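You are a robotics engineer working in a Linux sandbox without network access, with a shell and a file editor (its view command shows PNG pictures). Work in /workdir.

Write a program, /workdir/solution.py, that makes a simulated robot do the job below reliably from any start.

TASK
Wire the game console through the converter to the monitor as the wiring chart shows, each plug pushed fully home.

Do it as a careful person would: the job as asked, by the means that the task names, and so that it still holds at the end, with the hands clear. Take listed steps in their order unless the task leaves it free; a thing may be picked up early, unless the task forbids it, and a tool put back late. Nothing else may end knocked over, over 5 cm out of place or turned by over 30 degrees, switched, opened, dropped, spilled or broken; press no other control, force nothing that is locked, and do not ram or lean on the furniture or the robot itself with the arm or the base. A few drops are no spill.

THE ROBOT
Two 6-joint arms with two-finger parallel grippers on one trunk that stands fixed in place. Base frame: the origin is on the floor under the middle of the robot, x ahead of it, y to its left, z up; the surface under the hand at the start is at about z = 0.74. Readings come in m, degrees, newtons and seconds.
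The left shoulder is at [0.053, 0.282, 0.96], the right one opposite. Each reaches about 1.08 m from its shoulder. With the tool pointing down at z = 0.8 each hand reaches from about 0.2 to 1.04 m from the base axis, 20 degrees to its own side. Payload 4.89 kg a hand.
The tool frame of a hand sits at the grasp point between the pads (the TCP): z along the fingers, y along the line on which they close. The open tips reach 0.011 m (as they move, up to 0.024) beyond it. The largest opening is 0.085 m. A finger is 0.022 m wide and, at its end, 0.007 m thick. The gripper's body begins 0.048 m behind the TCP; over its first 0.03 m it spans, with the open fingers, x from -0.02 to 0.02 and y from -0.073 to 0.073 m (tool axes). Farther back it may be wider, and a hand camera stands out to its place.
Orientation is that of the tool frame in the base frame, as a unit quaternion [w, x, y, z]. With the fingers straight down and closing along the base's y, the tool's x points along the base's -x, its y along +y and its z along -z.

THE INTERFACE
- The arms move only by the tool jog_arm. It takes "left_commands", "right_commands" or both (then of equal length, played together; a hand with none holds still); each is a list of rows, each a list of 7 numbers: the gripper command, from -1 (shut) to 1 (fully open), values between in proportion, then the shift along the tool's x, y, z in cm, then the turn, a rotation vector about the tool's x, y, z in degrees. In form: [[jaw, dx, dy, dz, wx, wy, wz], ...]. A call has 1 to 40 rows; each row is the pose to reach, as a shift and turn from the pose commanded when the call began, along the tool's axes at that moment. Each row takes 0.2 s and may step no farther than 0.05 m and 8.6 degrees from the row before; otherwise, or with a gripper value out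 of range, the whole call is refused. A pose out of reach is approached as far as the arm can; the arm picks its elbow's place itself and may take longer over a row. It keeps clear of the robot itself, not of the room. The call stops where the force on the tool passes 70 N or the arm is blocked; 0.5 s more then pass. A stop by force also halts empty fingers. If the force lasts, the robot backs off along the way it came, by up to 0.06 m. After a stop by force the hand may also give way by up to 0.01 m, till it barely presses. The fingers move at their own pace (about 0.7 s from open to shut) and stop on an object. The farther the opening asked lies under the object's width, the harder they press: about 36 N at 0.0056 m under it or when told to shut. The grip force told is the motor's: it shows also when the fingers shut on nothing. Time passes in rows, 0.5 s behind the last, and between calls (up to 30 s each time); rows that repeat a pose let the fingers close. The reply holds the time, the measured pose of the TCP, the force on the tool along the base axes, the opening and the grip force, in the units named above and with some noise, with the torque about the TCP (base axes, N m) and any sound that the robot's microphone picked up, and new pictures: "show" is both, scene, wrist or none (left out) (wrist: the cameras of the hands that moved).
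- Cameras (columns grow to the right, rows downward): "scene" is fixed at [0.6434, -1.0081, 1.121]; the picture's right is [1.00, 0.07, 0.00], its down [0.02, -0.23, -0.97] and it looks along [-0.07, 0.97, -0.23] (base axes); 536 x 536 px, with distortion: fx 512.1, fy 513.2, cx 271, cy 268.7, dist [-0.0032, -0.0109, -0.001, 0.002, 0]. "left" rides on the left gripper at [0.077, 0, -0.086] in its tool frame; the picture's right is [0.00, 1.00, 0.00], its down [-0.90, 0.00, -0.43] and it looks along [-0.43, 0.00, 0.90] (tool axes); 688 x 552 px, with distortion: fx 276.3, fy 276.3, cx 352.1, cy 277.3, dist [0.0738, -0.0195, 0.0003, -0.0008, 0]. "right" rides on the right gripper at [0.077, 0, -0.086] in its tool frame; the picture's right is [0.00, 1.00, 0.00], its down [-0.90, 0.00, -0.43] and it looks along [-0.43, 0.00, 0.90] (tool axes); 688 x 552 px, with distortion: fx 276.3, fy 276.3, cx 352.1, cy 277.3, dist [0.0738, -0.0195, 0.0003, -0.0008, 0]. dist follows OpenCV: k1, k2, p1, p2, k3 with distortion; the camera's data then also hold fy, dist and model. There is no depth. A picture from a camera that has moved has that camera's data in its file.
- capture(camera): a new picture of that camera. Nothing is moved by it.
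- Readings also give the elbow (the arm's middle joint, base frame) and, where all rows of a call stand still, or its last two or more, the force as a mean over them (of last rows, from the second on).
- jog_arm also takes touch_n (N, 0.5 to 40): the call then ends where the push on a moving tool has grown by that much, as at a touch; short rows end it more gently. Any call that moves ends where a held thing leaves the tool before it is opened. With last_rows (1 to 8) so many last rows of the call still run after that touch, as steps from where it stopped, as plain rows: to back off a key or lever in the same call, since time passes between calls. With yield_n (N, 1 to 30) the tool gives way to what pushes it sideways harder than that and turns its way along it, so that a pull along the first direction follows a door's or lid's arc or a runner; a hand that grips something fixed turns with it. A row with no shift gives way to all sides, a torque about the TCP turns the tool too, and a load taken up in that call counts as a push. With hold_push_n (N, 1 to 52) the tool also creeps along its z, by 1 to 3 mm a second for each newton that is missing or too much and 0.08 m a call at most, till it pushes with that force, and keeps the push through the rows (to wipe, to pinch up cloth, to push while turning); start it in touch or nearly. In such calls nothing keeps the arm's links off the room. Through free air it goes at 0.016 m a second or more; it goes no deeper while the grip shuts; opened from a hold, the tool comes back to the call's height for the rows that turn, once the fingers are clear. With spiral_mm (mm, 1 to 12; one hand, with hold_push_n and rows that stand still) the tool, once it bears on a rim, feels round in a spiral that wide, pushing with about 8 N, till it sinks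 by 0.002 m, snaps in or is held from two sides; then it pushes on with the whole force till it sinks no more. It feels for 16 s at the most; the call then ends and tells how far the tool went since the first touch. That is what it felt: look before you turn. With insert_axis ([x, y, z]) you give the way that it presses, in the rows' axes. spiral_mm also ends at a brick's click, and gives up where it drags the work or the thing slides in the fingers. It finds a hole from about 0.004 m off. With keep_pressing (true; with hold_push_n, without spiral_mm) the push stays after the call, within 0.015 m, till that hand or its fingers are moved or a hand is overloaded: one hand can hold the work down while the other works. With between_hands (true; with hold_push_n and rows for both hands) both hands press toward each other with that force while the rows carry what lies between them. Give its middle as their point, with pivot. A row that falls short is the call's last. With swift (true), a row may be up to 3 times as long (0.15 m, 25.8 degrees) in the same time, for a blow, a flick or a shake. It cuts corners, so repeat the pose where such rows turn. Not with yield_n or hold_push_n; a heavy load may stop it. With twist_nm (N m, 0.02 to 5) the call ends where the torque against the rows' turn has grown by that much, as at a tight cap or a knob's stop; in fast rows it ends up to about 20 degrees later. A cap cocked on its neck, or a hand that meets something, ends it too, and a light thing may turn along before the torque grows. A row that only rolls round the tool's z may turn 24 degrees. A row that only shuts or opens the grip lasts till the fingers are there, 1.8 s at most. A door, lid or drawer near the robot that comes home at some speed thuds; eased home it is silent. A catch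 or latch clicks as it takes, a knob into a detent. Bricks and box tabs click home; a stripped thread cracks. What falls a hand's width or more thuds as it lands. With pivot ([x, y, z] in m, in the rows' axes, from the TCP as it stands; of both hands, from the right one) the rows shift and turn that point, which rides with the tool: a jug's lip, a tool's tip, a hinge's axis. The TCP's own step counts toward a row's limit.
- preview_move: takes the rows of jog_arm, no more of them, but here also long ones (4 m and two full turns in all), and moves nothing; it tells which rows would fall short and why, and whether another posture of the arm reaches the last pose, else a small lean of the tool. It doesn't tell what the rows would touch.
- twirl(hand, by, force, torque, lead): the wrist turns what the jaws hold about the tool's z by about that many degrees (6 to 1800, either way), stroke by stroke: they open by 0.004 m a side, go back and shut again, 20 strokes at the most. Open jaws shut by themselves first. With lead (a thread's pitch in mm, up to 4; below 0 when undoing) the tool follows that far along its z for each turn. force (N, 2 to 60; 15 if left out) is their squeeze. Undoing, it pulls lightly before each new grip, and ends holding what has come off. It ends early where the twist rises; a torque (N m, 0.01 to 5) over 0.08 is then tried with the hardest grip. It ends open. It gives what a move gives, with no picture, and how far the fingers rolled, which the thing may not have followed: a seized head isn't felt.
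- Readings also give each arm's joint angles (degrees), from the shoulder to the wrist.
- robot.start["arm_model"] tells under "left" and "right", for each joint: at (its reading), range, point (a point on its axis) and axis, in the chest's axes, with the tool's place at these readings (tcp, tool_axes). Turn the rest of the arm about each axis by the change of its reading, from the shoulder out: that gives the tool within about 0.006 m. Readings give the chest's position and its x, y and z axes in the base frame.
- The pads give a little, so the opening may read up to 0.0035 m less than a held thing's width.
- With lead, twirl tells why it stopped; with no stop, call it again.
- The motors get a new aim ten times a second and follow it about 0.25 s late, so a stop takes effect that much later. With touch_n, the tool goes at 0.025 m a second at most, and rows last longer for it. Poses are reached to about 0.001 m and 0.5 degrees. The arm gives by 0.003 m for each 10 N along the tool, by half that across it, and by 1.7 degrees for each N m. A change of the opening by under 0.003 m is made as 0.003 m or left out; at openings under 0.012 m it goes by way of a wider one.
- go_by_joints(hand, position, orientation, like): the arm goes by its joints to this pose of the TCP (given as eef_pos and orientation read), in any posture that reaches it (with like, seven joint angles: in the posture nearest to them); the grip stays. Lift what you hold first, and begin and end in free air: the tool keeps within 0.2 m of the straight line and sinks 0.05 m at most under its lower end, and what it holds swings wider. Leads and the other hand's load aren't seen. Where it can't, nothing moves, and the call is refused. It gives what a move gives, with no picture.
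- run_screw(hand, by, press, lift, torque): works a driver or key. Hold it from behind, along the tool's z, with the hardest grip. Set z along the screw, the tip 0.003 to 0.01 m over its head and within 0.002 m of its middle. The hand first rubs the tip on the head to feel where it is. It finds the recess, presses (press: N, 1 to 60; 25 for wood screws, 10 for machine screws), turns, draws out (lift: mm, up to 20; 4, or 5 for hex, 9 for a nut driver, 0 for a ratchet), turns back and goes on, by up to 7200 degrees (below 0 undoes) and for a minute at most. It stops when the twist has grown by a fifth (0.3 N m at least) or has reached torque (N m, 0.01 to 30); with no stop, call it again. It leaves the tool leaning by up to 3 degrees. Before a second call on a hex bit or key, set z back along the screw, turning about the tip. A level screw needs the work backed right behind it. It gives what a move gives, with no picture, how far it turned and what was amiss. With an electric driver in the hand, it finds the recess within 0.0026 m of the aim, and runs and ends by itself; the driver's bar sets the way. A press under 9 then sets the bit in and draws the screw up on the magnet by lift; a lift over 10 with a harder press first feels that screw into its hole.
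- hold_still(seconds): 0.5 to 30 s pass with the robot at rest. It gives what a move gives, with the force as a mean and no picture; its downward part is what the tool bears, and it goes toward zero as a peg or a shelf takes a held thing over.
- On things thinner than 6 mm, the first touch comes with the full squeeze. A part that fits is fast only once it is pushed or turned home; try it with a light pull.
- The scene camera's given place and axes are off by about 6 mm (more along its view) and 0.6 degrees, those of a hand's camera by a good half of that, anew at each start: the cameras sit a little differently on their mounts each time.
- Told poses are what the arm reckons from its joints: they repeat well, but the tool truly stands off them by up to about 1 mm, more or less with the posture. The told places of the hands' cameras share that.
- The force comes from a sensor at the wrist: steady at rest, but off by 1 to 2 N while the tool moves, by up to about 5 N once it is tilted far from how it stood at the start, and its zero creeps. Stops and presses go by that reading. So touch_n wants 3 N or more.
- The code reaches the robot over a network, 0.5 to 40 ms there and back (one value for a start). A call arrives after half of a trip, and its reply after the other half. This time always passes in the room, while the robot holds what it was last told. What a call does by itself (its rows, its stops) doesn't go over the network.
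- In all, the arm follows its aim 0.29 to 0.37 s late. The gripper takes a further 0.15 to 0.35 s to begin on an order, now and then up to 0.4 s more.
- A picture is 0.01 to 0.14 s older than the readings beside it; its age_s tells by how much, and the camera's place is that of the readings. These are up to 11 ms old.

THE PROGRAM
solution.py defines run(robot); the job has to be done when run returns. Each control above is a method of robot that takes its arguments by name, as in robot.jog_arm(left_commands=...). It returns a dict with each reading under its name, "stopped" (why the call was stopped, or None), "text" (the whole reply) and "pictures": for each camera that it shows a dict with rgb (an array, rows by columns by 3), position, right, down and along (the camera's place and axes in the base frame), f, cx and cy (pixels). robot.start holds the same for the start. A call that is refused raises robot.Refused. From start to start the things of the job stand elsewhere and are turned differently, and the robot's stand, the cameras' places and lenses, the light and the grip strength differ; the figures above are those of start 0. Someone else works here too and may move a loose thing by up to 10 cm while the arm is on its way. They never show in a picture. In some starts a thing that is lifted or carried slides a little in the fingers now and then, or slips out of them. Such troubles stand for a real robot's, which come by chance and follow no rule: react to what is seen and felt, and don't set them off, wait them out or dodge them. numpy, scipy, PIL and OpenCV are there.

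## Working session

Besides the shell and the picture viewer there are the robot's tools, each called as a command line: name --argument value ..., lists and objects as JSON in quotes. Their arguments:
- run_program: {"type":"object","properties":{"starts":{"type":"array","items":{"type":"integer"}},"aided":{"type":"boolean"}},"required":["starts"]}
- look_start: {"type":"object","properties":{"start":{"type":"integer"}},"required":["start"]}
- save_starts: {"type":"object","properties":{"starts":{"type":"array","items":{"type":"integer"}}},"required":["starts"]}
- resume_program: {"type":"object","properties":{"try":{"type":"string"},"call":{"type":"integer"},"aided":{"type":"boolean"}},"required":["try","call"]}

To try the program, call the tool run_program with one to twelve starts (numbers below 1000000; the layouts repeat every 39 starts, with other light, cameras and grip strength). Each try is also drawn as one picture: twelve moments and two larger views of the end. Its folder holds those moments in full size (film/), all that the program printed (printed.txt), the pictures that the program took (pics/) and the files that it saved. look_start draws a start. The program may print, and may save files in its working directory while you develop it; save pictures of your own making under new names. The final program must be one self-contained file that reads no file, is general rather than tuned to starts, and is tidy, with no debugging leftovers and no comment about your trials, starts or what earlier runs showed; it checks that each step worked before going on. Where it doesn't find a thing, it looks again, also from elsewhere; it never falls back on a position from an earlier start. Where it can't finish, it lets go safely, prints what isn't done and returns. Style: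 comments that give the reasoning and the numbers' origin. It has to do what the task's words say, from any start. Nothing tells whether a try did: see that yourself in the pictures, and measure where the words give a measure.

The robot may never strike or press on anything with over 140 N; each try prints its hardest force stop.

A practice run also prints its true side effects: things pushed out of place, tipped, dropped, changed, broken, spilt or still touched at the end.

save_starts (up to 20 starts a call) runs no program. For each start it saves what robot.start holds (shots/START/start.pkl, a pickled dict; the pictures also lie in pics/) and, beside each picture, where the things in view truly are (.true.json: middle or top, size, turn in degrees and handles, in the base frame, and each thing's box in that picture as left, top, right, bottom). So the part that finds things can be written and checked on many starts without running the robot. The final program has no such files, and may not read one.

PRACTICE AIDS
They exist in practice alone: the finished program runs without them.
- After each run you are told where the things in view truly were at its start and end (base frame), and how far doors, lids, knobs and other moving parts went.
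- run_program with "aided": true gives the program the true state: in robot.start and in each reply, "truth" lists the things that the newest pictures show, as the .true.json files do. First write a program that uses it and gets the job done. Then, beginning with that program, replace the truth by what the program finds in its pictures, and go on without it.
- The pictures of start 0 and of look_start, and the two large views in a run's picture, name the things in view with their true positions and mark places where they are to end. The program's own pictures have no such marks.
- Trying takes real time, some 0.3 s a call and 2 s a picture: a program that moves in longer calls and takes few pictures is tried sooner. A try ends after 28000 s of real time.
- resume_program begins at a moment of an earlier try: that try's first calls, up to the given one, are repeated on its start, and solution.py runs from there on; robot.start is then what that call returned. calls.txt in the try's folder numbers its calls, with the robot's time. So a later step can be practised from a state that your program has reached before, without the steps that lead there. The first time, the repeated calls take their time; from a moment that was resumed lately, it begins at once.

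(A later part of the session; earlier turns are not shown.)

```bash
cd /workdir && ls && wc -l src/*.py && cat build.sh && cat src/p0_head.py src/p1_hand.py
```

```text
body.py
build.sh
lg
lib0.py
mv.py
pics
runs
shots
sm
sol.py
solution.py
src
start0
tools
view
   85 src/dev.py
   66 src/p0_head.py
  167 src/p1_hand.py
  147 src/p2_things.py
  249 src/p3_see.py
  192 src/p4_arm.py
  672 src/p5_job.py
   18 src/x1.py
   17 src/x2.py
   14 src/xh.py
 1627 total
#!/bin/bash
# build.sh [dev-part]: concatenates the parts
cd /workdir; cat src/p[0-9]*.py > sol.py
if [ -n "$1" ]; then cat sol.py "$@" > solution.py; fi
"""Wire the game console through the converter to the monitor.

Lengths are in millimetres and angles in degrees, in the robot's base frame
unless a comment says otherwise.
"""
import contextlib
import functools
import itertools
from dataclasses import dataclass, replace

import cv2
import numpy as np
from PIL import Image, ImageDraw, ImageFont
from scipy import fft, ndimage, optimize, spatial
from scipy.spatial.transform import Rotation

TABLE = 740.0   # height of the bench top
UP = np.array([0.0, 0.0, 1.0])


# ------------------------------------------------------------------ geometry

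def ahead(heading):
    """Level unit vector of a heading (0 is the base's x, 90 its y)."""
    return np.array([np.cos(np.radians(heading)), np.sin(np.radians(heading)), 0.0])


def bearing(vector):
    return np.degrees(np.arctan2(vector[1], vector[0]))


def wrap(angle):
    return (angle + 180.0) % 360.0 - 180.0


def at_height(point, z):
    return np.array([point[0], point[1], z], float)


def turn(axes, angles):
    return Rotation.from_euler(axes, angles, degrees=True).as_matrix()


def lattice(*ranges):
    """All combinations of the given values, one to a row."""
    return np.stack(np.meshgrid(*ranges, indexing='ij'), -1).reshape(-1, len(ranges))


def disc(radius):
    size = 2 * int(round(radius)) + 1
    return cv2.getStructuringElement(cv2.MORPH_ELLIPSE, (size, size))


def grown(mask, radius):
    return cv2.dilate(mask.astype(np.uint8), disc(radius)) > 0


def sample(image, pixels, outside=0.0):
    """Values of a one-channel picture at (column, row) places."""
    return ndimage.map_coordinates(image, [pixels[..., 1], pixels[..., 0]],
                                   order=1, cval=outside)


def tempered(misfits, scale):
    """Misfits flattened beyond a scale, so that outliers do not pull a fit."""
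    return np.sign(misfits) * scale * np.sqrt(np.log1p((misfits / scale) ** 2))


# ------------------------------------------------- the gripper and its camera

FULL_OPENING = 85.0


def tip_reach(opening):
    """How far the fingertips stand beyond the TCP: 24 when shut, less as they
    swing out on links of 57.15 that are upright at an opening of 9.8."""
    return 24.0 - 57.15 + np.sqrt(57.15 ** 2 - (opening / 2 - 4.9) ** 2)


def gripper_parts(opening):
    """The gripper as convex parts, each an array of corners in the tool frame."""
    half, tip = opening / 2, tip_reach(opening)
    inner = np.array([half + 7.8, tip - 47.5])   # the finger's two hinges
    outer = inner + [17.9, -6.5]
    swing = np.radians(41.1) - np.arcsin((half - 4.9) / 57.15)
    elbow = [30.6 + 31.7 * np.cos(swing - 0.12), -86.6 + 31.7 * np.sin(swing - 0.12)]
    ring = np.array([ahead(a)[:2] for a in range(0, 360, 45)])

    def link(a, b, radius):
        return np.vstack([a + radius * ring, b + radius * ring])

    def slab(y0, y1, z0, z1):
        return lattice([y0, y1], [z0, z1])

    side = [(slab(half, half + 7.5, tip - 37.5, tip), 11),         # pad
            (slab(half + 7, half + 14, tip - 45, tip - 7), 7.5),   # finger's back
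            (link(inner, outer, 8), 9),
            (link([12.7, -80], inner, 7.5), 17.5),
            (link(elbow, outer, 8), 13.5),
            (slab(0, 15, -90, -49), 11.5),                         # palm
            (np.array([[0, -55], [15, -56], [38, -72], [38, -90], [0, -90]]), 19)]
    return [np.array([[x, sign * y, z] for y, z in outline for x in (-depth, depth)], float)
            for outline, depth in side for sign in (1, -1)]


class Camera:
    """A lens at a place; its axes are the picture's right, down and along."""

    def __init__(self, picture, place, axes):
        self.place, self.axes = place, axes
        self.matrix = np.array([[picture['f'], 0, picture['cx']],
                                [0, picture.get('fy', picture['f']), picture['cy']],
                                [0, 0, 1]])
        self.distortion = np.array(picture.get('dist', np.zeros(5)), float)
        self.shape = picture['rgb'].shape[:2]

    def project(self, points):
        """Pixels of points; those behind or far beside the lens land far outside."""
        seen = (points - self.place) @ self.axes
        depth = np.maximum(seen[..., 2], 1.0)
        x, y = seen[..., 0] / depth, seen[..., 1] / depth
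        k1, k2, p1, p2, k3 = self.distortion
        r2 = np.minimum(x * x + y * y, 3.0)   # the polynomial holds to the corners only
        gain = 1 + r2 * (k1 + r2 * (k2 + r2 * k3))
        u = x * gain + 2 * p1 * x * y + p2 * (r2 + 2 * x * x)
        v = y * gain + 2 * p2 * x * y + p1 * (r2 + 2 * y * y)
        return np.stack([u, v], -1) * np.diag(self.matrix)[:2] + self.matrix[:2, 2]

    def rays(self, pixels):
        flat = cv2.undistortPoints(np.asarray(pixels, float).reshape(-1, 1, 2),
                                   self.matrix, self.distortion).reshape(-1, 2)
        return np.c_[flat, np.ones(len(flat))] @ self.axes.T

    def all_rays(self):
        return self.rays(lattice(*map(np.arange, self.shape))[:, ::-1]).astype(np.float32)

    def on_level(self, pixel, z):
        """Where the ray of a pixel meets the level plane at height z."""
        ray = self.rays(pixel)[0]
        return self.place + ray * (z - self.place[2]) / min(ray[2], -1e-3)

    def resample(self, image, points):
        """The picture's values at a two-dimensional grid of points."""
        pixels = np.clip(self.project(points), -9, 9999).astype(np.float32)
        return cv2.remap(image, pixels, None, cv2.INTER_LINEAR)

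    def cover(self, parts):
        """Mask of the pixels that small convex parts cover."""
        mask = np.zeros(self.shape, np.uint8)
        for corners in parts:
            pixels = np.clip(self.project(corners), -4000, 4000).astype(np.int32)
            cv2.fillConvexPoly(mask, cv2.convexHull(pixels), 1)
        return mask > 0


# Straight edges of the open gripper's outline as its camera sees it (tool frame,
# side of positive y): the pad's end, its lower and its far edge, and two
# edges of the palm. The background lies to the right of each as it runs.
OUTLINE = np.array([[[11.0, 48.0, 7.2], [11.0, 43.0, 7.2]],
                    [[7.0, 42.45, 10.15], [-6.0, 42.45, 10.15]],
                    [[-10.65, 42.5, 5.0], [-10.65, 42.5, -22.0]],
                    [[11.0, 13.5, -49.35], [11.0, 8.5, -49.35]],
                    [[10.95, 6.3, -49.72], [10.86, 1.3, -51.02]]])
MOUNT_PLACE = np.array([76.8, 0.0, -86.2])   # the camera's nominal place and axes
MOUNT_AXES = turn('zy', [90, -25.48])


def calibrate_mount(pictures):
    """The camera's true place and axes in the tool frame, from pictures with
    the fingers open. The told ones are off by some 3 mm, twice what a socket
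    forgives; the gripper's own outline fixes them to a few tenths."""
    points, tangents = [], []
    for (start, end), count in zip(OUTLINE, (5, 8, 14, 8, 8)):
        for mirror in (np.array([1, 1, 1]), np.array([1, -1, 1])):
            steps = (np.arange(count)[:, None] + 0.5) / count
            points.append((start + steps * (end - start)) * mirror)
            tangents.append(np.tile((end - start) * mirror * mirror[1], (count, 1)))
    points, tangents = np.vstack(points), np.vstack(tangents)

    def mounted(error):
        twist = Rotation.from_rotvec(error[3:6], degrees=True).as_matrix()
        return Camera(pictures[0], MOUNT_PLACE + error[:3], MOUNT_AXES @ twist)

    camera = mounted(np.zeros(6))
    along = camera.project(points + 0.01 * tangents) - camera.project(points)
    outward = along[:, ::-1] * [-1, 1] / np.linalg.norm(along, axis=1)[:, None]
    greys = [ndimage.gaussian_filter(p['rgb'].mean(2), 0.7) for p in pictures]

    # First the shift with the best dark-to-bright step all round the outline.
    shifts = lattice(np.arange(-8, 8.1, 0.8), np.arange(-6.4, 6.5, 0.8), np.arange(-11, 11.1, 1.0))
    pixels = camera.project(points - shifts[:, None])
    contrast = 0
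    for grey in greys:
        soft = ndimage.gaussian_filter(np.sqrt(grey), 1.2)
        step = sample(soft, pixels + 3 * outward) - sample(soft, pixels - 3 * outward)
        contrast = contrast + np.clip(step, -1, 3).sum(1)
    error = np.r_[shifts[np.argmax(contrast)], np.zeros(4)]

    # Then all six freedoms, and a seventh for blur that fattens the outline.
    spread = np.array([2.4, 1.8, 3.5, 0.22, 0.22, 0.22, 0.2])
    for reach in (5.0, 3.5, 2.0):
        pixels = mounted(error).project(points)
        offsets = np.arange(-reach, reach + 0.01, 0.25)
        lines = pixels[:, None] + offsets[:, None] * outward[:, None]
        edges, weights = [], []
        for grey in greys:
            slope = sample(grey, lines + outward[:, None]) - sample(grey, lines - outward[:, None])
            peak, height = slope.argmax(1), slope.max(1)
            crest = np.maximum(slope - height[:, None] / 2, 0) * (abs(offsets - offsets[peak, None]) < 2)
            edges.append(pixels + outward * (crest @ offsets / (crest.sum(1) + 1e-9))[:, None])
            weights.append((height > 18) & (peak > 0) & (peak < len(offsets) - 1))
        edges, weights = np.array(edges), np.array(weights) / (0.2 * np.sqrt(len(greys)))

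        def misfit(trial):
            gaps = ((edges - mounted(trial).project(points)) * outward).sum(-1) - trial[6]
            return np.r_[(tempered(gaps, 0.5) * weights).ravel(), trial / spread]

        error = optimize.least_squares(misfit, error).x
    camera = mounted(error)
    return camera.place, camera.axes


class View(Camera):
    """A picture of a hand camera, placed by the tool's pose and the mount."""

    def __init__(self, picture, tcp, tool_axes, mount, opening):
        super().__init__(picture, tcp + tool_axes @ mount[0], tool_axes @ mount[1])
        self.tcp, self.tool_axes, self.opening = tcp, tool_axes, opening
        self.rgb = picture['rgb'].astype(np.float32)
        own = self.cover([tcp + part @ tool_axes.T for part in gripper_parts(opening)])
        self.clear = ~grown(own, 3)   # where the hand is not in the way
        self.colours = lead_colours(self.rgb, self.clear)
```

```bash
cd /workdir && cat src/p2_things.py src/p3_see.py
```

```text
# ----------------------------------------------------------------- the things

@dataclass(frozen=True)
class Kind:
    """A kind of plug. Its frame sits in the middle of the body's front face,
    with x towards the metal tip."""
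    name: str
    colour: str
    width: float
    height: float
    straight: float    # length of the body with parallel sides
    length: float      # of the whole body, which tapers behind that
    tail: float        # width at the body's rear end
    tip: float         # length of the metal tip
    mouth: tuple       # width and height of the socket that takes it
    round: bool = False

    def section(self, x, width, height):
        if self.round or width < 8:
            corners = np.array([ahead(a)[:2] for a in range(0, 360, 30)])
        else:   # flat bodies have bevelled edges
            corners = np.vstack([lattice([-1, 1], [-0.7, 0.7]), lattice([-0.88, 0.88], [-1, 1])])
        return np.c_[np.full(len(corners), x), corners * [width / 2, height / 2]]

    def parts(self):
        """The body and the sleeve round the cord, as convex parts."""
        body = [self.section(0, self.width, self.height),
                self.section(-self.straight, self.width, self.height),
                self.section(-self.length, self.tail, 0.75 * self.height)]
        sleeve = [self.section(-self.length, 6.5, 6.5), self.section(-self.length - 12, 4, 4)]
        return [np.vstack(body), np.vstack(sleeve)]


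VIDEO = Kind('video', 'blue', 34, 15, 26, 37, 20, 6.5, (17.5, 8.5))
JACK = Kind('sound', 'green', 11.3, 11.3, 24, 30, 8.5, 13.7, (4, 4), round=True)
BARREL = Kind('round power', 'red', 11.3, 11.3, 24, 30, 8.5, 9, (6.3, 6.3), round=True)
USB = Kind('flat power', 'red', 17, 10, 21.5, 30.5, 9.5, 8.5, (12.5, 5))
SCREEN = Kind('screen', 'black', 21, 11, 21.5, 30.5, 12, 8.3, (14.7, 5))
KINDS = (VIDEO, JACK, BARREL, USB, SCREEN)
COLOURS = ('blue', 'green', 'red', 'black')


@dataclass(frozen=True)
class Socket:
    label: str
    offset: float        # to the right of the front's middle
    label_width: float
    kind: Kind


@dataclass(frozen=True)
class Model:
    """A device: the sockets on its front and the boxes that it fills, each as
    (left, right, front, back, top) from the middle of the front's foot."""
    name: str
    sockets: tuple
    boxes: tuple


SOCKET_HEIGHT, LABEL_HEIGHT, LETTER_SIZE = 34.3, 48.5, 5.6   # above the bench
CONSOLE = Model('console', (Socket('PHONES', -62.3, 34.3, JACK),
                            Socket('SOUND OUT', -8.0, 44.2, JACK),
                            Socket('VIDEO OUT', 56.0, 44.0, VIDEO)),
                ((-100, 100, 0, 250, 69),))
CONVERTER = Model('converter', (Socket('VIDEO IN', -50.2, 35.5, VIDEO),
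                                Socket('5 V IN', 5.7, 22.7, BARREL),
                                Socket('SCREEN OUT', 53.7, 44.2, SCREEN)),
                  ((-85, 85, 0, 101, 63), (-35, 50, 45, 82, 80), (-97, 97, -2, 112, 12)))
MONITOR = Model('monitor', (Socket('5 V OUT', -84.0, 32.0, USB),
                            Socket('INPUT A', -28.0, 32.6, SCREEN),
                            Socket('INPUT B', 28.0, 32.6, SCREEN),
                            Socket('SOUND IN', 84.0, 39.0, JACK)),
                ((-114, 114, 0, 150, 62), (-114, 114, 90, 150, 226)))
MODELS = (CONSOLE, CONVERTER, MONITOR)
# The converter is screwed to the bench, so the bench's top and the wall behind
# it (with a light switch that stands out) are boxes measured from the converter.
BENCH = Model('bench', (), ((-355, 385, -305, 335, 0),))
WALL = Model('wall', (), ((-1500, 1500, 320, 900, 1500),))

# The wiring chart, a row for each lead.
CHART = {'blue': ((CONSOLE, 'VIDEO OUT'), (CONVERTER, 'VIDEO IN')),
         'green': ((CONSOLE, 'SOUND OUT'), (MONITOR, 'SOUND IN')),
         'red': ((CONVERTER, '5 V IN'), (MONITOR, '5 V OUT')),
         'black': ((CONVERTER, 'SCREEN OUT'), (MONITOR, 'INPUT B'))}


@dataclass(eq=False)
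class Device:
    """Where a device stands: the middle of its front's foot, and the heading
    in which plugs go in."""
    model: Model
    origin: np.ndarray
    heading: float
    score: float = 0.0   # how well the front matched when last seen
    shown: float = 0.0   # and how much of it was in view

    @property
    def axes(self):
        """To the right, up and into the device, one to a row."""
        return np.array([ahead(self.heading - 90), UP, ahead(self.heading)])

    def point(self, right, height, depth=0.0):
        return self.origin + np.stack(np.broadcast_arrays(right, height, depth), -1) @ self.axes

    def mouth(self, socket):
        return self.point(socket.offset, SOCKET_HEIGHT)

    def bounds(self):
        return [(np.array([left, 0, front]), np.array([right, top, back]))
                for left, right, front, back, top in self.model.boxes]

    def distance(self, points):
        """How far points lie from the device (0 inside it)."""
        local = (points - self.origin) @ self.axes.T
        return np.min([np.linalg.norm(local - np.clip(local, low, high), axis=-1) for low, high in self.bounds()], 0)

    def hides(self, view, margin=2.0):
        """Mask of the pixels whose rays meet the device."""
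        start = (view.place - self.origin) @ self.axes.T
        pace = 1 / (self.axes @ view.all_rays.T + 1e-9)
        mask = False
        for low, high in self.bounds():
            a, b = (low - margin - start)[:, None] * pace, (high + margin - start)[:, None] * pace
            mask = mask | (np.maximum(np.minimum(a, b).max(0), 0) < np.maximum(a, b).min(0))
        return mask.reshape(view.shape)


@dataclass(eq=False)
class Plug:
    """Where a plug is: the middle of its body's front face and its heading."""
    kind: Kind
    front: np.ndarray
    heading: float
    score: float = 0.0

    def point(self, forward, left=0.0):
        axes = np.array([ahead(self.heading), ahead(self.heading + 90)])
        return self.front + np.stack(np.broadcast_arrays(forward, left), -1) @ axes

    @property
    def middle(self):
        return self.point(-self.kind.length / 2)

    def parts(self):
        return [self.front + part @ turn('z', self.heading).T for part in self.kind.parts()]


# ------------------------------------------------------------ finding devices

FACE_GRAIN = 0.25                      # a drawn front has pixels of this size
FACE_TOP, FACE_BOTTOM = 55.0, 26.0     # and spans these heights


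def face_reach(model):
    return max(abs(s.offset) + s.label_width / 2 for s in model.sockets) + 4


@functools.lru_cache
def drawn_face(model):
    """The front as it should look, 1 for ink: each socket with its label above."""
    reach = face_reach(model)
    face = Image.new('L', (round(2 * reach / FACE_GRAIN), round((FACE_TOP - FACE_BOTTOM) / FACE_GRAIN)))
    font = ImageFont.load_default(60)

    def box(offset, height, size):
        return [round(v / FACE_GRAIN) for v in (reach + offset - size[0] / 2, FACE_TOP - height - size[1] / 2, *size)]

    for socket in model.sockets:
        words = Image.new('L', (600, 100))
        ImageDraw.Draw(words).text((10, 10), socket.label, 255, font, stroke_width=1.5)
        x, y, w, h = box(socket.offset, LABEL_HEIGHT, (socket.label_width, LETTER_SIZE))
        face.paste(words.crop(words.getbbox()).resize((w, h)), (x, y))
        x, y, w, h = box(socket.offset, SOCKET_HEIGHT, socket.kind.mouth)
        draw = ImageDraw.Draw(face)
        (draw.ellipse if socket.kind.round else draw.rectangle)((x, y, x + w - 1, y + h - 1), 200)
    return np.asarray(face, np.float32) / 255


def face_samples(model, step, blur):
    """Offsets and heights of a grid on the front, and the blurred ink there."""
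    reach = face_reach(model)
    right, height = np.meshgrid(np.arange(-reach + 1, reach - 1, step[0]),
                                np.arange(FACE_TOP - 1, FACE_BOTTOM + 1, -step[1]))
    soft = ndimage.gaussian_filter(drawn_face(model), np.array(blur)[::-1] / FACE_GRAIN)
    return right, height, sample(soft, np.stack([reach + right, FACE_TOP - height], -1) / FACE_GRAIN - 0.5)


def ink(view, hidden, size):
    """How much darker than its surroundings each pixel is, for marks up to size
    pixels thick, and where that can be told: not on the hand, a lead or what is hidden."""
    grey = view.rgb.mean(2)
    paper = cv2.morphologyEx(cv2.GaussianBlur(grey, (0, 0), 1), cv2.MORPH_CLOSE, disc(size / 2))
    tinted = sum(view.colours[c] for c in COLOURS if c != 'black') > 0.5
    known = (view.clear & ~hidden & ~grown(tinted, 1)).astype(np.float32)
    return np.clip(1 - grey / (paper + 1), 0, 0.7) * known, known


def fit_device(view, hidden, device, taken):
    """Shift and turn a device until its drawn front matches the picture best.
    The score is their correlation; taken are the sockets that plugs hide."""
    offset = device.point(0, LABEL_HEIGHT) - view.place
    pixel = np.linalg.norm(offset) / view.matrix[0, 0]
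    facing = offset @ ahead(device.heading) / np.linalg.norm(offset)
    if facing < 0.2:
        return replace(device, score=0.0)
    marks, known = ink(view, hidden, 11 / pixel + 2)

    def moved(change):
        return replace(device, origin=device.point(change[0], 0, change[1]), heading=device.heading + change[2])

    change = np.zeros(3)
    for blur, stride in ((1.6, 1.5), (0.5, 0.4)):
        across = np.hypot(blur, 0.7 * pixel)
        right, height, wanted = face_samples(device.model, (across, 1.0), (across, across / facing))
        soft = cv2.GaussianBlur(marks, (0, 0), blur / pixel)
        free = np.ones(right.shape, bool)
        for socket in taken:
            free &= (abs(right - socket.offset) > socket.kind.width / 2 + 10) | (height > LABEL_HEIGHT - 4)
        weight = free * sample(known, view.project(moved(change).point(right, height)))
        shown = (weight * wanted).sum() / (free * wanted).sum()
        if shown < 0.15:
            return replace(device, score=0.0)
        weight /= weight.sum()
        wanted = wanted - (weight * wanted).sum()

        def mismatch(trial):
            seen = sample(soft, view.project(moved(trial).point(right, height)))
            seen -= (weight * seen).sum()
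            return -(weight * seen * wanted).sum() / np.sqrt(
                ((weight * seen ** 2).sum() + 0.01 ** 2) * (weight * wanted ** 2).sum())

        best = optimize.minimize(mismatch, change, method='Nelder-Mead', options={
            'initial_simplex': change + stride * np.vstack([np.zeros(3), np.eye(3)]), 'xatol': 0.03, 'fatol': 1e-3})
        change = best.x
    return replace(moved(change), score=-best.fun, shown=shown)


def search_devices(view, hidden, models, centre, radius, headings, taken):
    """The best match of each model's front within a radius of a place and at
    the given headings. For each height on a front, the picture's ink is laid
    on the level plane of that height; a front is then a row in all these maps."""
    grain, rise = 2.0, 3.0
    pixel = np.linalg.norm(at_height(centre, TABLE) - view.place) / view.matrix[0, 0]
    marks = cv2.GaussianBlur(ink(view, hidden, 12 / pixel + 2)[0], (0, 0), 1.2 / pixel)
    half = int((radius + 120) / grain)
    steps = np.arange(-half, half + 1) * grain
    level = at_height(centre, TABLE) + np.dstack([*np.meshgrid(steps, steps), np.zeros((len(steps),) * 2)])
    faces = {model: face_samples(model, (grain, rise), (1.8, 2.2)) for model in models}
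    maps = [view.resample(marks, level + height * UP) for height in faces[models[0]][1][:, 0]]
    size = cv2.getOptimalDFTSize(len(steps))
    within = np.hypot(*np.meshgrid(steps, steps)) <= radius
    found = {model: [] for model in models}
    for heading in headings:
        axes = np.array([ahead(heading - 90), ahead(heading)])[:, :2].T
        warp = np.c_[axes, half - axes @ [half, half]]
        rows = np.array([cv2.warpAffine(m, warp, m.shape, flags=cv2.INTER_LINEAR | cv2.WARP_INVERSE_MAP) for m in maps])
        spectrum, mean, power = fft.rfft(rows, size), rows.mean(0), (rows ** 2).mean(0)
        for model, (right, _, wanted) in faces.items():
            wanted = (wanted - wanted.mean()) / (wanted.std() * wanted.size)
            count = wanted.shape[1]
            match = fft.irfft(np.einsum('hyk,hk->yk', spectrum, fft.rfft(wanted, size).conj()), size)
            match = np.roll(match, count // 2, 1)[:, :len(steps)]
            spread = cv2.blur(power, (count, 1)) - cv2.blur(mean, (count, 1)) ** 2
            match = within * match / np.sqrt(np.maximum(spread, 0) + 0.012 ** 2)
            row, column = np.unravel_index(match.argmax(), match.shape)
            origin = (at_height(centre, TABLE) + steps[row] * ahead(heading)
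                      + (steps[column] - right[0, count // 2]) * ahead(heading - 90))
            found[model].append(Device(model, origin, heading, match[row, column]))
    best = {}
    for model, guesses in found.items():
        rivals = []
        for guess in sorted(guesses, key=lambda d: -d.score):
            if len(rivals) < 3 and all(np.linalg.norm(guess.origin - d.origin) > 15 for d in rivals):
                rivals.append(guess)
        best[model] = max((fit_device(view, hidden, d, taken[model]) for d in rivals),
                          key=lambda d: d.score * min(1.0, 0.4 + d.shown))
    return best


# -------------------------------------------------------------- finding plugs

def ramp(values, low, high):
    return np.clip((values - low) / (high - low), 0, 1)


def lead_colours(rgb, clear):
    """How surely each pixel shows a lead of each colour, from 0 to 1.
    Tints are log ratios to the bench, the commonest thing in view, which
    takes out the camera's colour cast; each ramp lies midway between two classes."""
    smooth = cv2.GaussianBlur(rgb, (0, 0), 0.6) + 12   # keeps grain in the dark from reading as tint
    grey = smooth.mean(2)
    bench = np.median(smooth[clear & (grey > np.percentile(grey[clear], 40))], axis=0)
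    red, green, blue = np.log(smooth / bench).transpose(2, 0, 1)
    cool, leafy = blue - red, green - (red + blue) / 2
    shares = {'blue': ramp(cool, 0.45, 0.75) * ramp(leafy, 0.35, 0.2),
              'green': ramp(leafy, 0.15, 0.4) * ramp(green - red, 0.1, 0.3),
              'red': ramp(red - green, 0.35, 0.7)}
    # Shadows on the bench get as dark as the sheen on a black plug, but are warmer.
    small = cv2.resize(grey, None, fx=0.25, fy=0.25, interpolation=cv2.INTER_AREA)
    around = cv2.resize(cv2.morphologyEx(small, cv2.MORPH_CLOSE, disc(10)), grey.shape[::-1])
    limit = 0.36 + 0.24 * ramp(cool, -0.15, 0.12)
    tinted = cv2.dilate(np.minimum(2 * sum(shares.values()), 1), disc(1))
    shares['black'] = ramp(grey / around - limit, 0.06, -0.06) * (1 - tinted)
    return {colour: (share * clear).astype(np.float32) for colour, share in shares.items()}


def evidence(view, colour, hidden):
    """+1 where a pixel has a lead's colour, -1 where it has not, and 0 where
    that cannot be told: behind the hand, a device or another lead."""
    others = sum(view.colours[c] for c in COLOURS if c != colour and c != 'black')
    others = cv2.dilate(np.minimum(others, 1), disc(1))
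    own = view.colours[colour]
    return ((own - (1 - own) * (1 - others)) * (view.clear & ~hidden)).astype(np.float32)


def match_outline(view, signs, parts, slack):
    """Slide the outline of a plug's parts over the evidence by up to slack mm.
    Returns the best score (1 if the outline is filled and nothing of that
    colour lies round it) and the shift in pixels."""
    body = parts[0].mean(0)
    pixel = (body - view.place) @ view.axes[:, 2] / view.matrix[0, 0]
    if pixel < 0.1:
        return -1.0, np.zeros(2)
    rim, play = int(np.ceil(2.5 / pixel)), int(np.ceil(slack / pixel))
    hulls = [cv2.convexHull(view.project(part).astype(np.float32))[:, 0] for part in parts]
    low = np.floor(np.vstack(hulls).min(0)) - rim
    size = (np.ceil(np.vstack(hulls).max(0)) + rim + 1 - low).astype(int)
    if size.max() > 400:
        return -1.0, np.zeros(2)
    layers = []
    for hull in hulls:   # drawn four times too fine, for smooth edges
        fine = np.zeros(4 * size[::-1], np.uint8)
        cv2.fillConvexPoly(fine, np.round((hull - low) * 4 + 1.5).astype(np.int32), 255)
        layers.append(cv2.resize(fine, size, interpolation=cv2.INTER_AREA) / np.float32(255))
    inside = np.maximum(*layers)
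    around = np.maximum(cv2.dilate(layers[0], disc(rim)) - inside, 0)
    pattern = (inside / inside.sum() - around / around.sum()) / 2
    patch = cv2.warpAffine(signs, np.c_[np.eye(2), play - low], size + 2 * play, flags=cv2.INTER_NEAREST)
    scores = cv2.matchTemplate(patch, pattern, cv2.TM_CCORR)
    crest = np.maximum(scores - scores.max() + 0.04, 0)
    return scores.max(), np.array(ndimage.center_of_mass(crest))[::-1] - play


def fit_plug(view, signs, plug, turns, slack):
    """The best match of a plug among turns about its middle, within slack mm."""
    results = []
    for angle in turns:
        trial = replace(plug, heading=wrap(plug.heading + angle))
        trial.front = plug.middle + plug.kind.length / 2 * ahead(trial.heading)
        trial.score, shift = match_outline(view, signs, trial.parts(), slack)
        trial.front += view.on_level(view.project(plug.middle) + shift, plug.front[2]) - plug.middle
        results.append(trial)
    return max(results, key=lambda p: p.score)


def distinct(plugs):
    """The plugs, the clearest first, without those that are a clearer one over again."""
    kept = []
    for plug in sorted(plugs, key=lambda p: -p.score):
        if all(p.kind.colour != plug.kind.colour or np.linalg.norm(p.middle - plug.middle) > 0.9 * p.kind.width
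               for p in kept):
            kept.append(plug)
    return kept


def find_plugs(view, hidden, bench):
    """The plugs that lie on the bench in a picture, the clearest first. A plug is
    a stretch of a lead's colour that is much wider than the cord, yet no wide patch."""
    grain = 2.0
    left, right, front, back, _ = bench.model.boxes[0]
    across, depth = np.meshgrid(np.arange(left, right, grain), np.arange(front, back, grain))
    level = bench.point(across, 6, depth)
    plugs = []
    for colour in COLOURS:
        signs = evidence(view, colour, hidden)
        shares = view.resample(view.colours[colour] * ~hidden, level)
        dense = cv2.GaussianBlur(shares, (0, 0), 4 / grain)
        promise = (dense > 0.5) * (dense - 0.6 * cv2.GaussianBlur(shares, (0, 0), 14 / grain))
        for _ in range(9):
            spot = np.unravel_index(promise.argmax(), promise.shape)
            if promise[spot] < 0.3:
                break
            fits = []
            for kind in (k for k in KINDS if k.colour == colour):
                plug = Plug(kind, at_height(level[spot], TABLE + kind.height / 2) + [kind.length / 2, 0, 0], 0.0)
                plug = fit_plug(view, signs, plug, np.arange(0, 360, 15), 14)
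                plug = fit_plug(view, signs, plug, (-8, -4, 0, 4, 8, 172, 176, 180, 184, 188), 5)
                fits.append(fit_plug(view, signs, plug, np.arange(-3, 3.1, 1), 2))
            plug = max(fits, key=lambda p: p.score)
            promise[np.linalg.norm(level - level[spot], axis=-1) < 14] = 0
            if plug.score > 0.5:
                promise[np.linalg.norm(level - plug.middle, axis=-1) < max(plug.kind.width, 25) * 0.7] = 0
                plugs.append(plug)
    return distinct(plugs)
```

```bash
cd /workdir && cat src/p4_arm.py src/dev.py
```

```text
# ------------------------------------------------------------------- the arms

FLIP = np.diag([-1.0, 1.0, -1.0])
GIVE = 0.3   # mm that the arm gives way for each newton


class Setback(Exception):
    """A step did not work and has to be tried afresh."""


@dataclass(frozen=True, eq=False)
class Pose:
    """A pose of the tool. At lean 0 the fingers point down, the camera is behind
    them and a held plug points along the heading; a lean swings the fingertips
    ahead. Headings are not wrapped, since the wrist has an end stop."""
    place: np.ndarray
    heading: float
    lean: float = 0.0
    roll: float = 0.0

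    @property
    def axes(self):
        return turn('ZYX', [self.heading, -self.lean, self.roll]) @ FLIP

    def moved(self, forward=0.0, left=0.0, up=0.0):
        shift = forward * ahead(self.heading) + left * ahead(self.heading + 90) + up * UP
        return replace(self, place=self.place + shift)

    def at_least(self, height):
        """The same pose, raised if the TCP is less than this high above the bench."""
        return replace(self, place=at_height(self.place, max(self.place[2], TABLE + height)))

    def towards(self, other, share):
        return Pose(*((1 - share) * a + share * b for a, b in zip(vars(self).values(), vars(other).values())))

    def angle_to(self, other):
        return np.linalg.norm([self.heading - other.heading, self.lean - other.lean, self.roll - other.roll])


class Arm:
    """One arm: its readings, its reach and its moves."""

    def __init__(self, robot, side):
        self.robot, self.side = robot, side
        model = robot.start['arm_model'][side]
        chest, chest_axes = 1000 * np.array(robot.start['chest position']), np.array(robot.start['chest axes'])
        self.rest = np.array(model['at'])
        self.limits = np.array(model['range'])
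        self.pivots = chest + 1000 * np.array(model['point']) @ chest_axes
        self.shafts = np.array(model['axis']) @ chest_axes
        self.base = self.pivots[0]
        self.pose, self.pops = Pose(self.base, 0.0), 0
        self.read(robot.start)
        self.first_pose = self.aim = self.pose
        self.arrivals = 1   # how many readings the estimate of the aim rests on
        self.jaw = 1.0
        # Parked, the hand is drawn back to its own shoulder and swung 45 degrees outward.
        heading = bearing(self.pose.place - self.base) + 45 * np.sign(self.base[1])
        self.parked = Pose(at_height(self.base + 290 * ahead(heading), TABLE + 400), heading)
        self.parked_points = np.vstack([self.skeleton(self.parked), self.parked.place])
        self.mount, self.open_pictures = None, [robot.start['pictures'][side]]

    def read(self, reply):
        self.reply = reply
        axes = Rotation.from_quat(np.roll(reply[self.side + '_orientation'], -1)).as_matrix()
        heading, pitch, roll = Rotation.from_matrix(axes @ FLIP).as_euler('ZYX', degrees=True)
        self.pose = Pose(1000 * np.array(reply[self.side + '_eef_pos']),
                         self.pose.heading + wrap(heading - self.pose.heading), -pitch, roll)
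        self.force = np.array(reply[self.side + '_force'])
        self.opening = 1000 * reply[self.side + '_grip_width']
        self.snapped = 'snap' in str(reply.get('heard'))   # a plug going home
        self.pops += str(reply.get('heard')).count('pop')  # a plug coming out

    def swing(self, pose):
        """By how much the arm turns on its base from the start to a pose."""
        return wrap(bearing(pose.place - self.base) - bearing(self.first_pose.place - self.base))

    def unwrapped(self, pose):
        """The same pose with the heading that is nearest the middle of the wrist's range."""
        middle = self.first_pose.heading + self.swing(pose) - self.rest[6] * self.shafts[6, 2]
        return replace(pose, heading=middle + wrap(pose.heading - middle))

    def eased(self, pose, shift):
        """A pose shifted towards the middle of the arm's range, 550 from its base."""
        outward = at_height(pose.place - self.base, 0)
        reach = np.linalg.norm(outward)
        return replace(pose, place=pose.place + np.sign(550 - reach) * shift * outward / reach)

    def near(self, pose):
        """The same pose with the heading that takes the least turn from here."""
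        return replace(pose, heading=self.aim.heading + wrap(pose.heading - self.aim.heading))

    def skeleton(self, pose):
        """Points along the middle of the forearm and wrist with the tool at a pose,
        or None if the arm does not get there with some play left in each joint."""
        swing, angles = self.swing(pose), self.rest.copy()
        angles[0] += swing * self.shafts[0, 2]
        angles[6] += (pose.heading - self.first_pose.heading - swing) * self.shafts[6, 2]
        wanted = pose.axes @ self.first_pose.axes.T
        for _ in range(15):   # Newton's method; a radian of the tool's turn counts as 200 mm
            steps = Rotation.from_rotvec(self.shafts * (angles - self.rest)[:, None], degrees=True).as_matrix()
            axes, shift, joints, shafts = np.eye(3), np.zeros(3), [], []
            for pivot, shaft, step in zip(self.pivots, self.shafts, steps):
                joints.append(axes @ pivot + shift)
                shafts.append(axes @ shaft)
                axes = axes @ step
                shift = joints[-1] - axes @ pivot
            tcp = axes @ self.first_pose.place + shift
            miss = np.r_[pose.place - tcp, 200 * Rotation.from_matrix(wanted @ axes.T).as_rotvec()]
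            if np.linalg.norm(miss) < 0.5:
                break
            slopes = np.c_[np.cross(shafts, tcp - joints), 200 * np.array(shafts)].T
            change = np.degrees(np.linalg.lstsq(slopes, miss, rcond=None)[0])
            angles += change * min(1.0, 25 / abs(change).max())
        else:
            return None
        play = np.delete(np.minimum(angles - self.limits[:, 0], self.limits[:, 1] - angles), 2)   # the third is rigid
        if (play < 2).any() or not 18 < angles[3] < 155:   # neither stretched out nor folded onto itself
            return None
        return np.vstack([np.linspace(joints[3], joints[4], 6), joints[5:]])

    def move(self, *poses, step=45.0, opening=None, **options):
        """Go through poses in rows of 0.2 s that are step mm and 7.5 degrees long at
        most. Returns False if the move was stopped or fell short."""
        if opening is not None:
            self.set_opening(opening)
        path, start = [], self.aim
        for end in poses:
            count = np.ceil(max(np.linalg.norm(end.place - start.place) / step, start.angle_to(end) / 7.5) - 0.01)
            path += [start.towards(end, share) for share in np.arange(1, count + 1) / count]
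            start = end
        while path:
            count = 1   # a call takes 40 rows, and its turns must stay under half a circle
            while count < min(len(path), 39) and self.aim.angle_to(path[count]) < 170:
                count += 1
            if not self.jog(path[:count] + [path[count - 1]], **options):
                return False
            path = path[count:]
        return True

    def jog(self, poses, **options):
        """One call. Its rows count from the arm's aim, which is not told. Each
        arrival in free air shows the aim to within a millimetre, so they are averaged."""
        axes, goal = self.aim.axes, poses[-1]
        rows = [[self.jaw, *((pose.place - self.aim.place) @ axes / 10).tolist(),
                 *Rotation.from_matrix(axes.T @ pose.axes).as_rotvec(degrees=True).tolist()] for pose in poses]
        try:
            self.read(self.robot.jog_arm(**{self.side + '_commands': rows}, **options))
        except self.robot.Refused as refusal:
            raise Setback(f'a move was refused ({refusal})') from refusal
        load = np.linalg.norm(self.force)
        arrived = (not self.reply['stopped'] and goal.angle_to(self.pose) < 3
                   and np.linalg.norm(goal.place - self.pose.place) < 3 + GIVE * load)
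        if not arrived or 'hold_push_n' in options:
            goal, self.arrivals = self.pose, 1
        elif load < 4 and goal is not self.aim:
            self.arrivals = min(self.arrivals + 1, 4)
            goal = goal.towards(self.pose, 1 / self.arrivals)
        self.aim = goal
        return arrived

    def set_opening(self, opening):
        self.jaw = float(np.clip(2 * opening / FULL_OPENING - 1, -1, 1))

    def grip(self, opening):
        """Only work the fingers; such a row lasts until they are there."""
        self.set_opening(opening)
        self.jog([self.aim])

    def look(self):
        """A picture at rest. The first ones with open fingers also calibrate the camera."""
        self.jog([self.aim] * 2, show='wrist')
        picture = self.reply['pictures'][self.side]
        fresh = self.opening > FULL_OPENING - 0.5 and len(self.open_pictures) < 4
        if fresh:
            self.open_pictures.append(picture)
        if fresh or self.mount is None:
            self.mount = calibrate_mount(self.open_pictures)
        return View(picture, self.pose.place, self.pose.axes, self.mount, self.opening)


@functools.lru_cache
def hand_points(opening):
    """Points all over the hand in the tool frame: the gripper, the camera's
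    housing, the box opposite it and the wrist above them."""
    parts = gripper_parts(opening) + [lattice([40, 100], [-22, 22], [-120, -85]),
                                      lattice([-55, -30], [-20, 20], [-125, -88]),
                                      lattice([-40, 40], [-40, 40], [-290, -100])]
    points = np.vstack([(part[:, None] + part[None]).reshape(-1, 3) / 2 for part in parts])
    return points[np.unique(np.round(points / 5), axis=0, return_index=True)[1]]


# ---- development hooks (not part of the final program)
import pickle as _pk, sys as _sys, traceback as _tb
_LOG = open('log.txt', 'w'); _V = []; _N = [0]; _T = [0]
_print = print
def log(*a):
    _print(f'[{_N[0]} t{_T[0]:.0f}]', *a, file=_LOG, flush=True)
def print(*a):
    log('PRINT', *a)
    if str(a[0]).startswith('Not done'): _print(*a)
def _r(x, n=1): return np.round(np.asarray(x, float), n).tolist()
def _f(x):
    if isinstance(x, Pose): return f'P{_r(x.place)} h{x.heading:.1f} l{x.lean:.1f}'
    if isinstance(x, Plug): return f'<{x.kind.name} {_r(x.front[:2])} h{x.heading:.0f} s{x.score:.2f}>'
    if isinstance(x, Device): return f'<{x.model.name} {_r(x.origin[:2])} h{x.heading:.1f} s{x.score:.2f} v{x.shown:.2f}>'
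    if isinstance(x, Hold): return f'H({x.kind.name} l{x.lean} {_r(x.front)})'
    if isinstance(x, View): return f'view{getattr(x, "n", "")}'
    if isinstance(x, Arm): return x.side
    if isinstance(x, (Kind, Model)): return x.name
    if isinstance(x, Socket): return x.label
    if isinstance(x, Wiring): return ''
    if isinstance(x, dict): return ' '.join(_f(v) for v in x.values())
    if isinstance(x, list) and x and isinstance(x[0], np.ndarray): return ''
    if isinstance(x, list) and x and isinstance(x[0], Device): return _f((x[0], x[-1]))
    if isinstance(x, (list, tuple, set)): return '(' + ' '.join(_f(v) for v in x) + ')'
    if isinstance(x, np.ndarray): return str(_r(x)) if x.size < 7 else 'arr'
    if isinstance(x, (float, np.floating)): return f'{x:.2f}'
    return str(x)
def _wrap(owner, name, args=True):
    g = globals()
    f = g.get(name) if owner is None else getattr(owner, name, None)
    if f is None: return
    def w(*a, **k):
        r = f(*a, **k); log(name, _f(a) if args else '', '->', _f(r)); return r
    if owner is None: g[name] = w
    else: setattr(owner, name, w)
for _n in 'next_port approach best_slide pick offset press_home note_plugs lay_down aim_at slide_path push_again check'.split(): _wrap(Wiring, _n, _n in ('push_again',))
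_wrap(None, 'search_devices', False)
_refit = Wiring.refit
def _refit2(self, view, model, held=()):
    b = self.devices[model]; r = _refit(self, view, model, held); log('refit', _f(b), '->', r, _f(self.devices[model])); return r
Wiring.refit = _refit2
_jog = Arm.jog
def _jog2(self, rows, **o):
    ok = _jog(self, rows, **o); r = self.reply; _N[0] += 1; _T[0] = r['t']
    f = self.force @ turn('z', self.pose.heading)
    log('  jog', self.side[0], len(rows), {k: (_r(v, 2) if not isinstance(v, str) else v) for k, v in o.items()} or '', _f(self.pose), 'F', _r(f), 'w', _r(self.opening), (r['stopped'] or '').split('): ', 1)[-1][:70],
        {k: v for k, v in r.items() if not k.startswith(('left', 'right', 'chest', 'stop')) and k not in ('t', 'text', 'stopped', 'pictures', 'truth')} or '', '' if ok or r['stopped'] else 'SHORT')
    return ok
Arm.jog = _jog2
_look = Arm.look
_JOB = [None]
def _look2(self):
    v = _look(self); v.n = len(_V); pic = self.reply['pictures'][self.side]; J = _JOB[0]
    cv2.imwrite(f'v{v.n:03d}.png', pic['rgb'][..., ::-1])
    _V.append(dict(pic={k: x for k, x in pic.items() if k != 'rgb'}, tcp=v.tcp, axes=v.tool_axes, mount=self.mount, w=v.opening, call=_N[0], by=_sys._getframe(1).f_code.co_name,
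                   side=self.side, pose=tuple(vars(self.pose).values()), truth=self.reply.get('truth'),
                   devices=[(d.model.name, d.origin, d.heading) for d in J.devices.values()], seated=[str(p) for p in J.seated]))
    _pk.dump(_V, open('views.pkl', 'wb')); log('VIEW', v.n, _V[-1]['by'])
    return v
Arm.look = _look2
_cl = Clutter.__init__
def _cl2(self, plug, view, hidden):
    _cl(self, plug, view, hidden); log('clutter', _f(plug), f'{self.at_grasp():.0f}')
Clutter.__init__ = _cl2
_work = Wiring.work
def _work2(self):
    r = _work(self)
    try:
        row = self.devices[CONVERTER]
        self.look_from(Pose(row.point(0, 270, -170), row.heading, 15)); self.look_from(Pose(row.point(0, 270, -60), row.heading, 62))
    except Exception as e: log('no last look', e)
    return r
Wiring.work = _work2
_init = Wiring.__init__
def _init2(self, robot):
    _init(self, robot); _JOB[0] = self
Wiring.__init__ = _init2
_run = run
def run(robot):
    try: _run(robot)
    except Exception:
        log(_tb.format_exc()); _print(_tb.format_exc()[-600:])
    _print('t', _T[0], 'seated', len(_JOB[0].seated))
```

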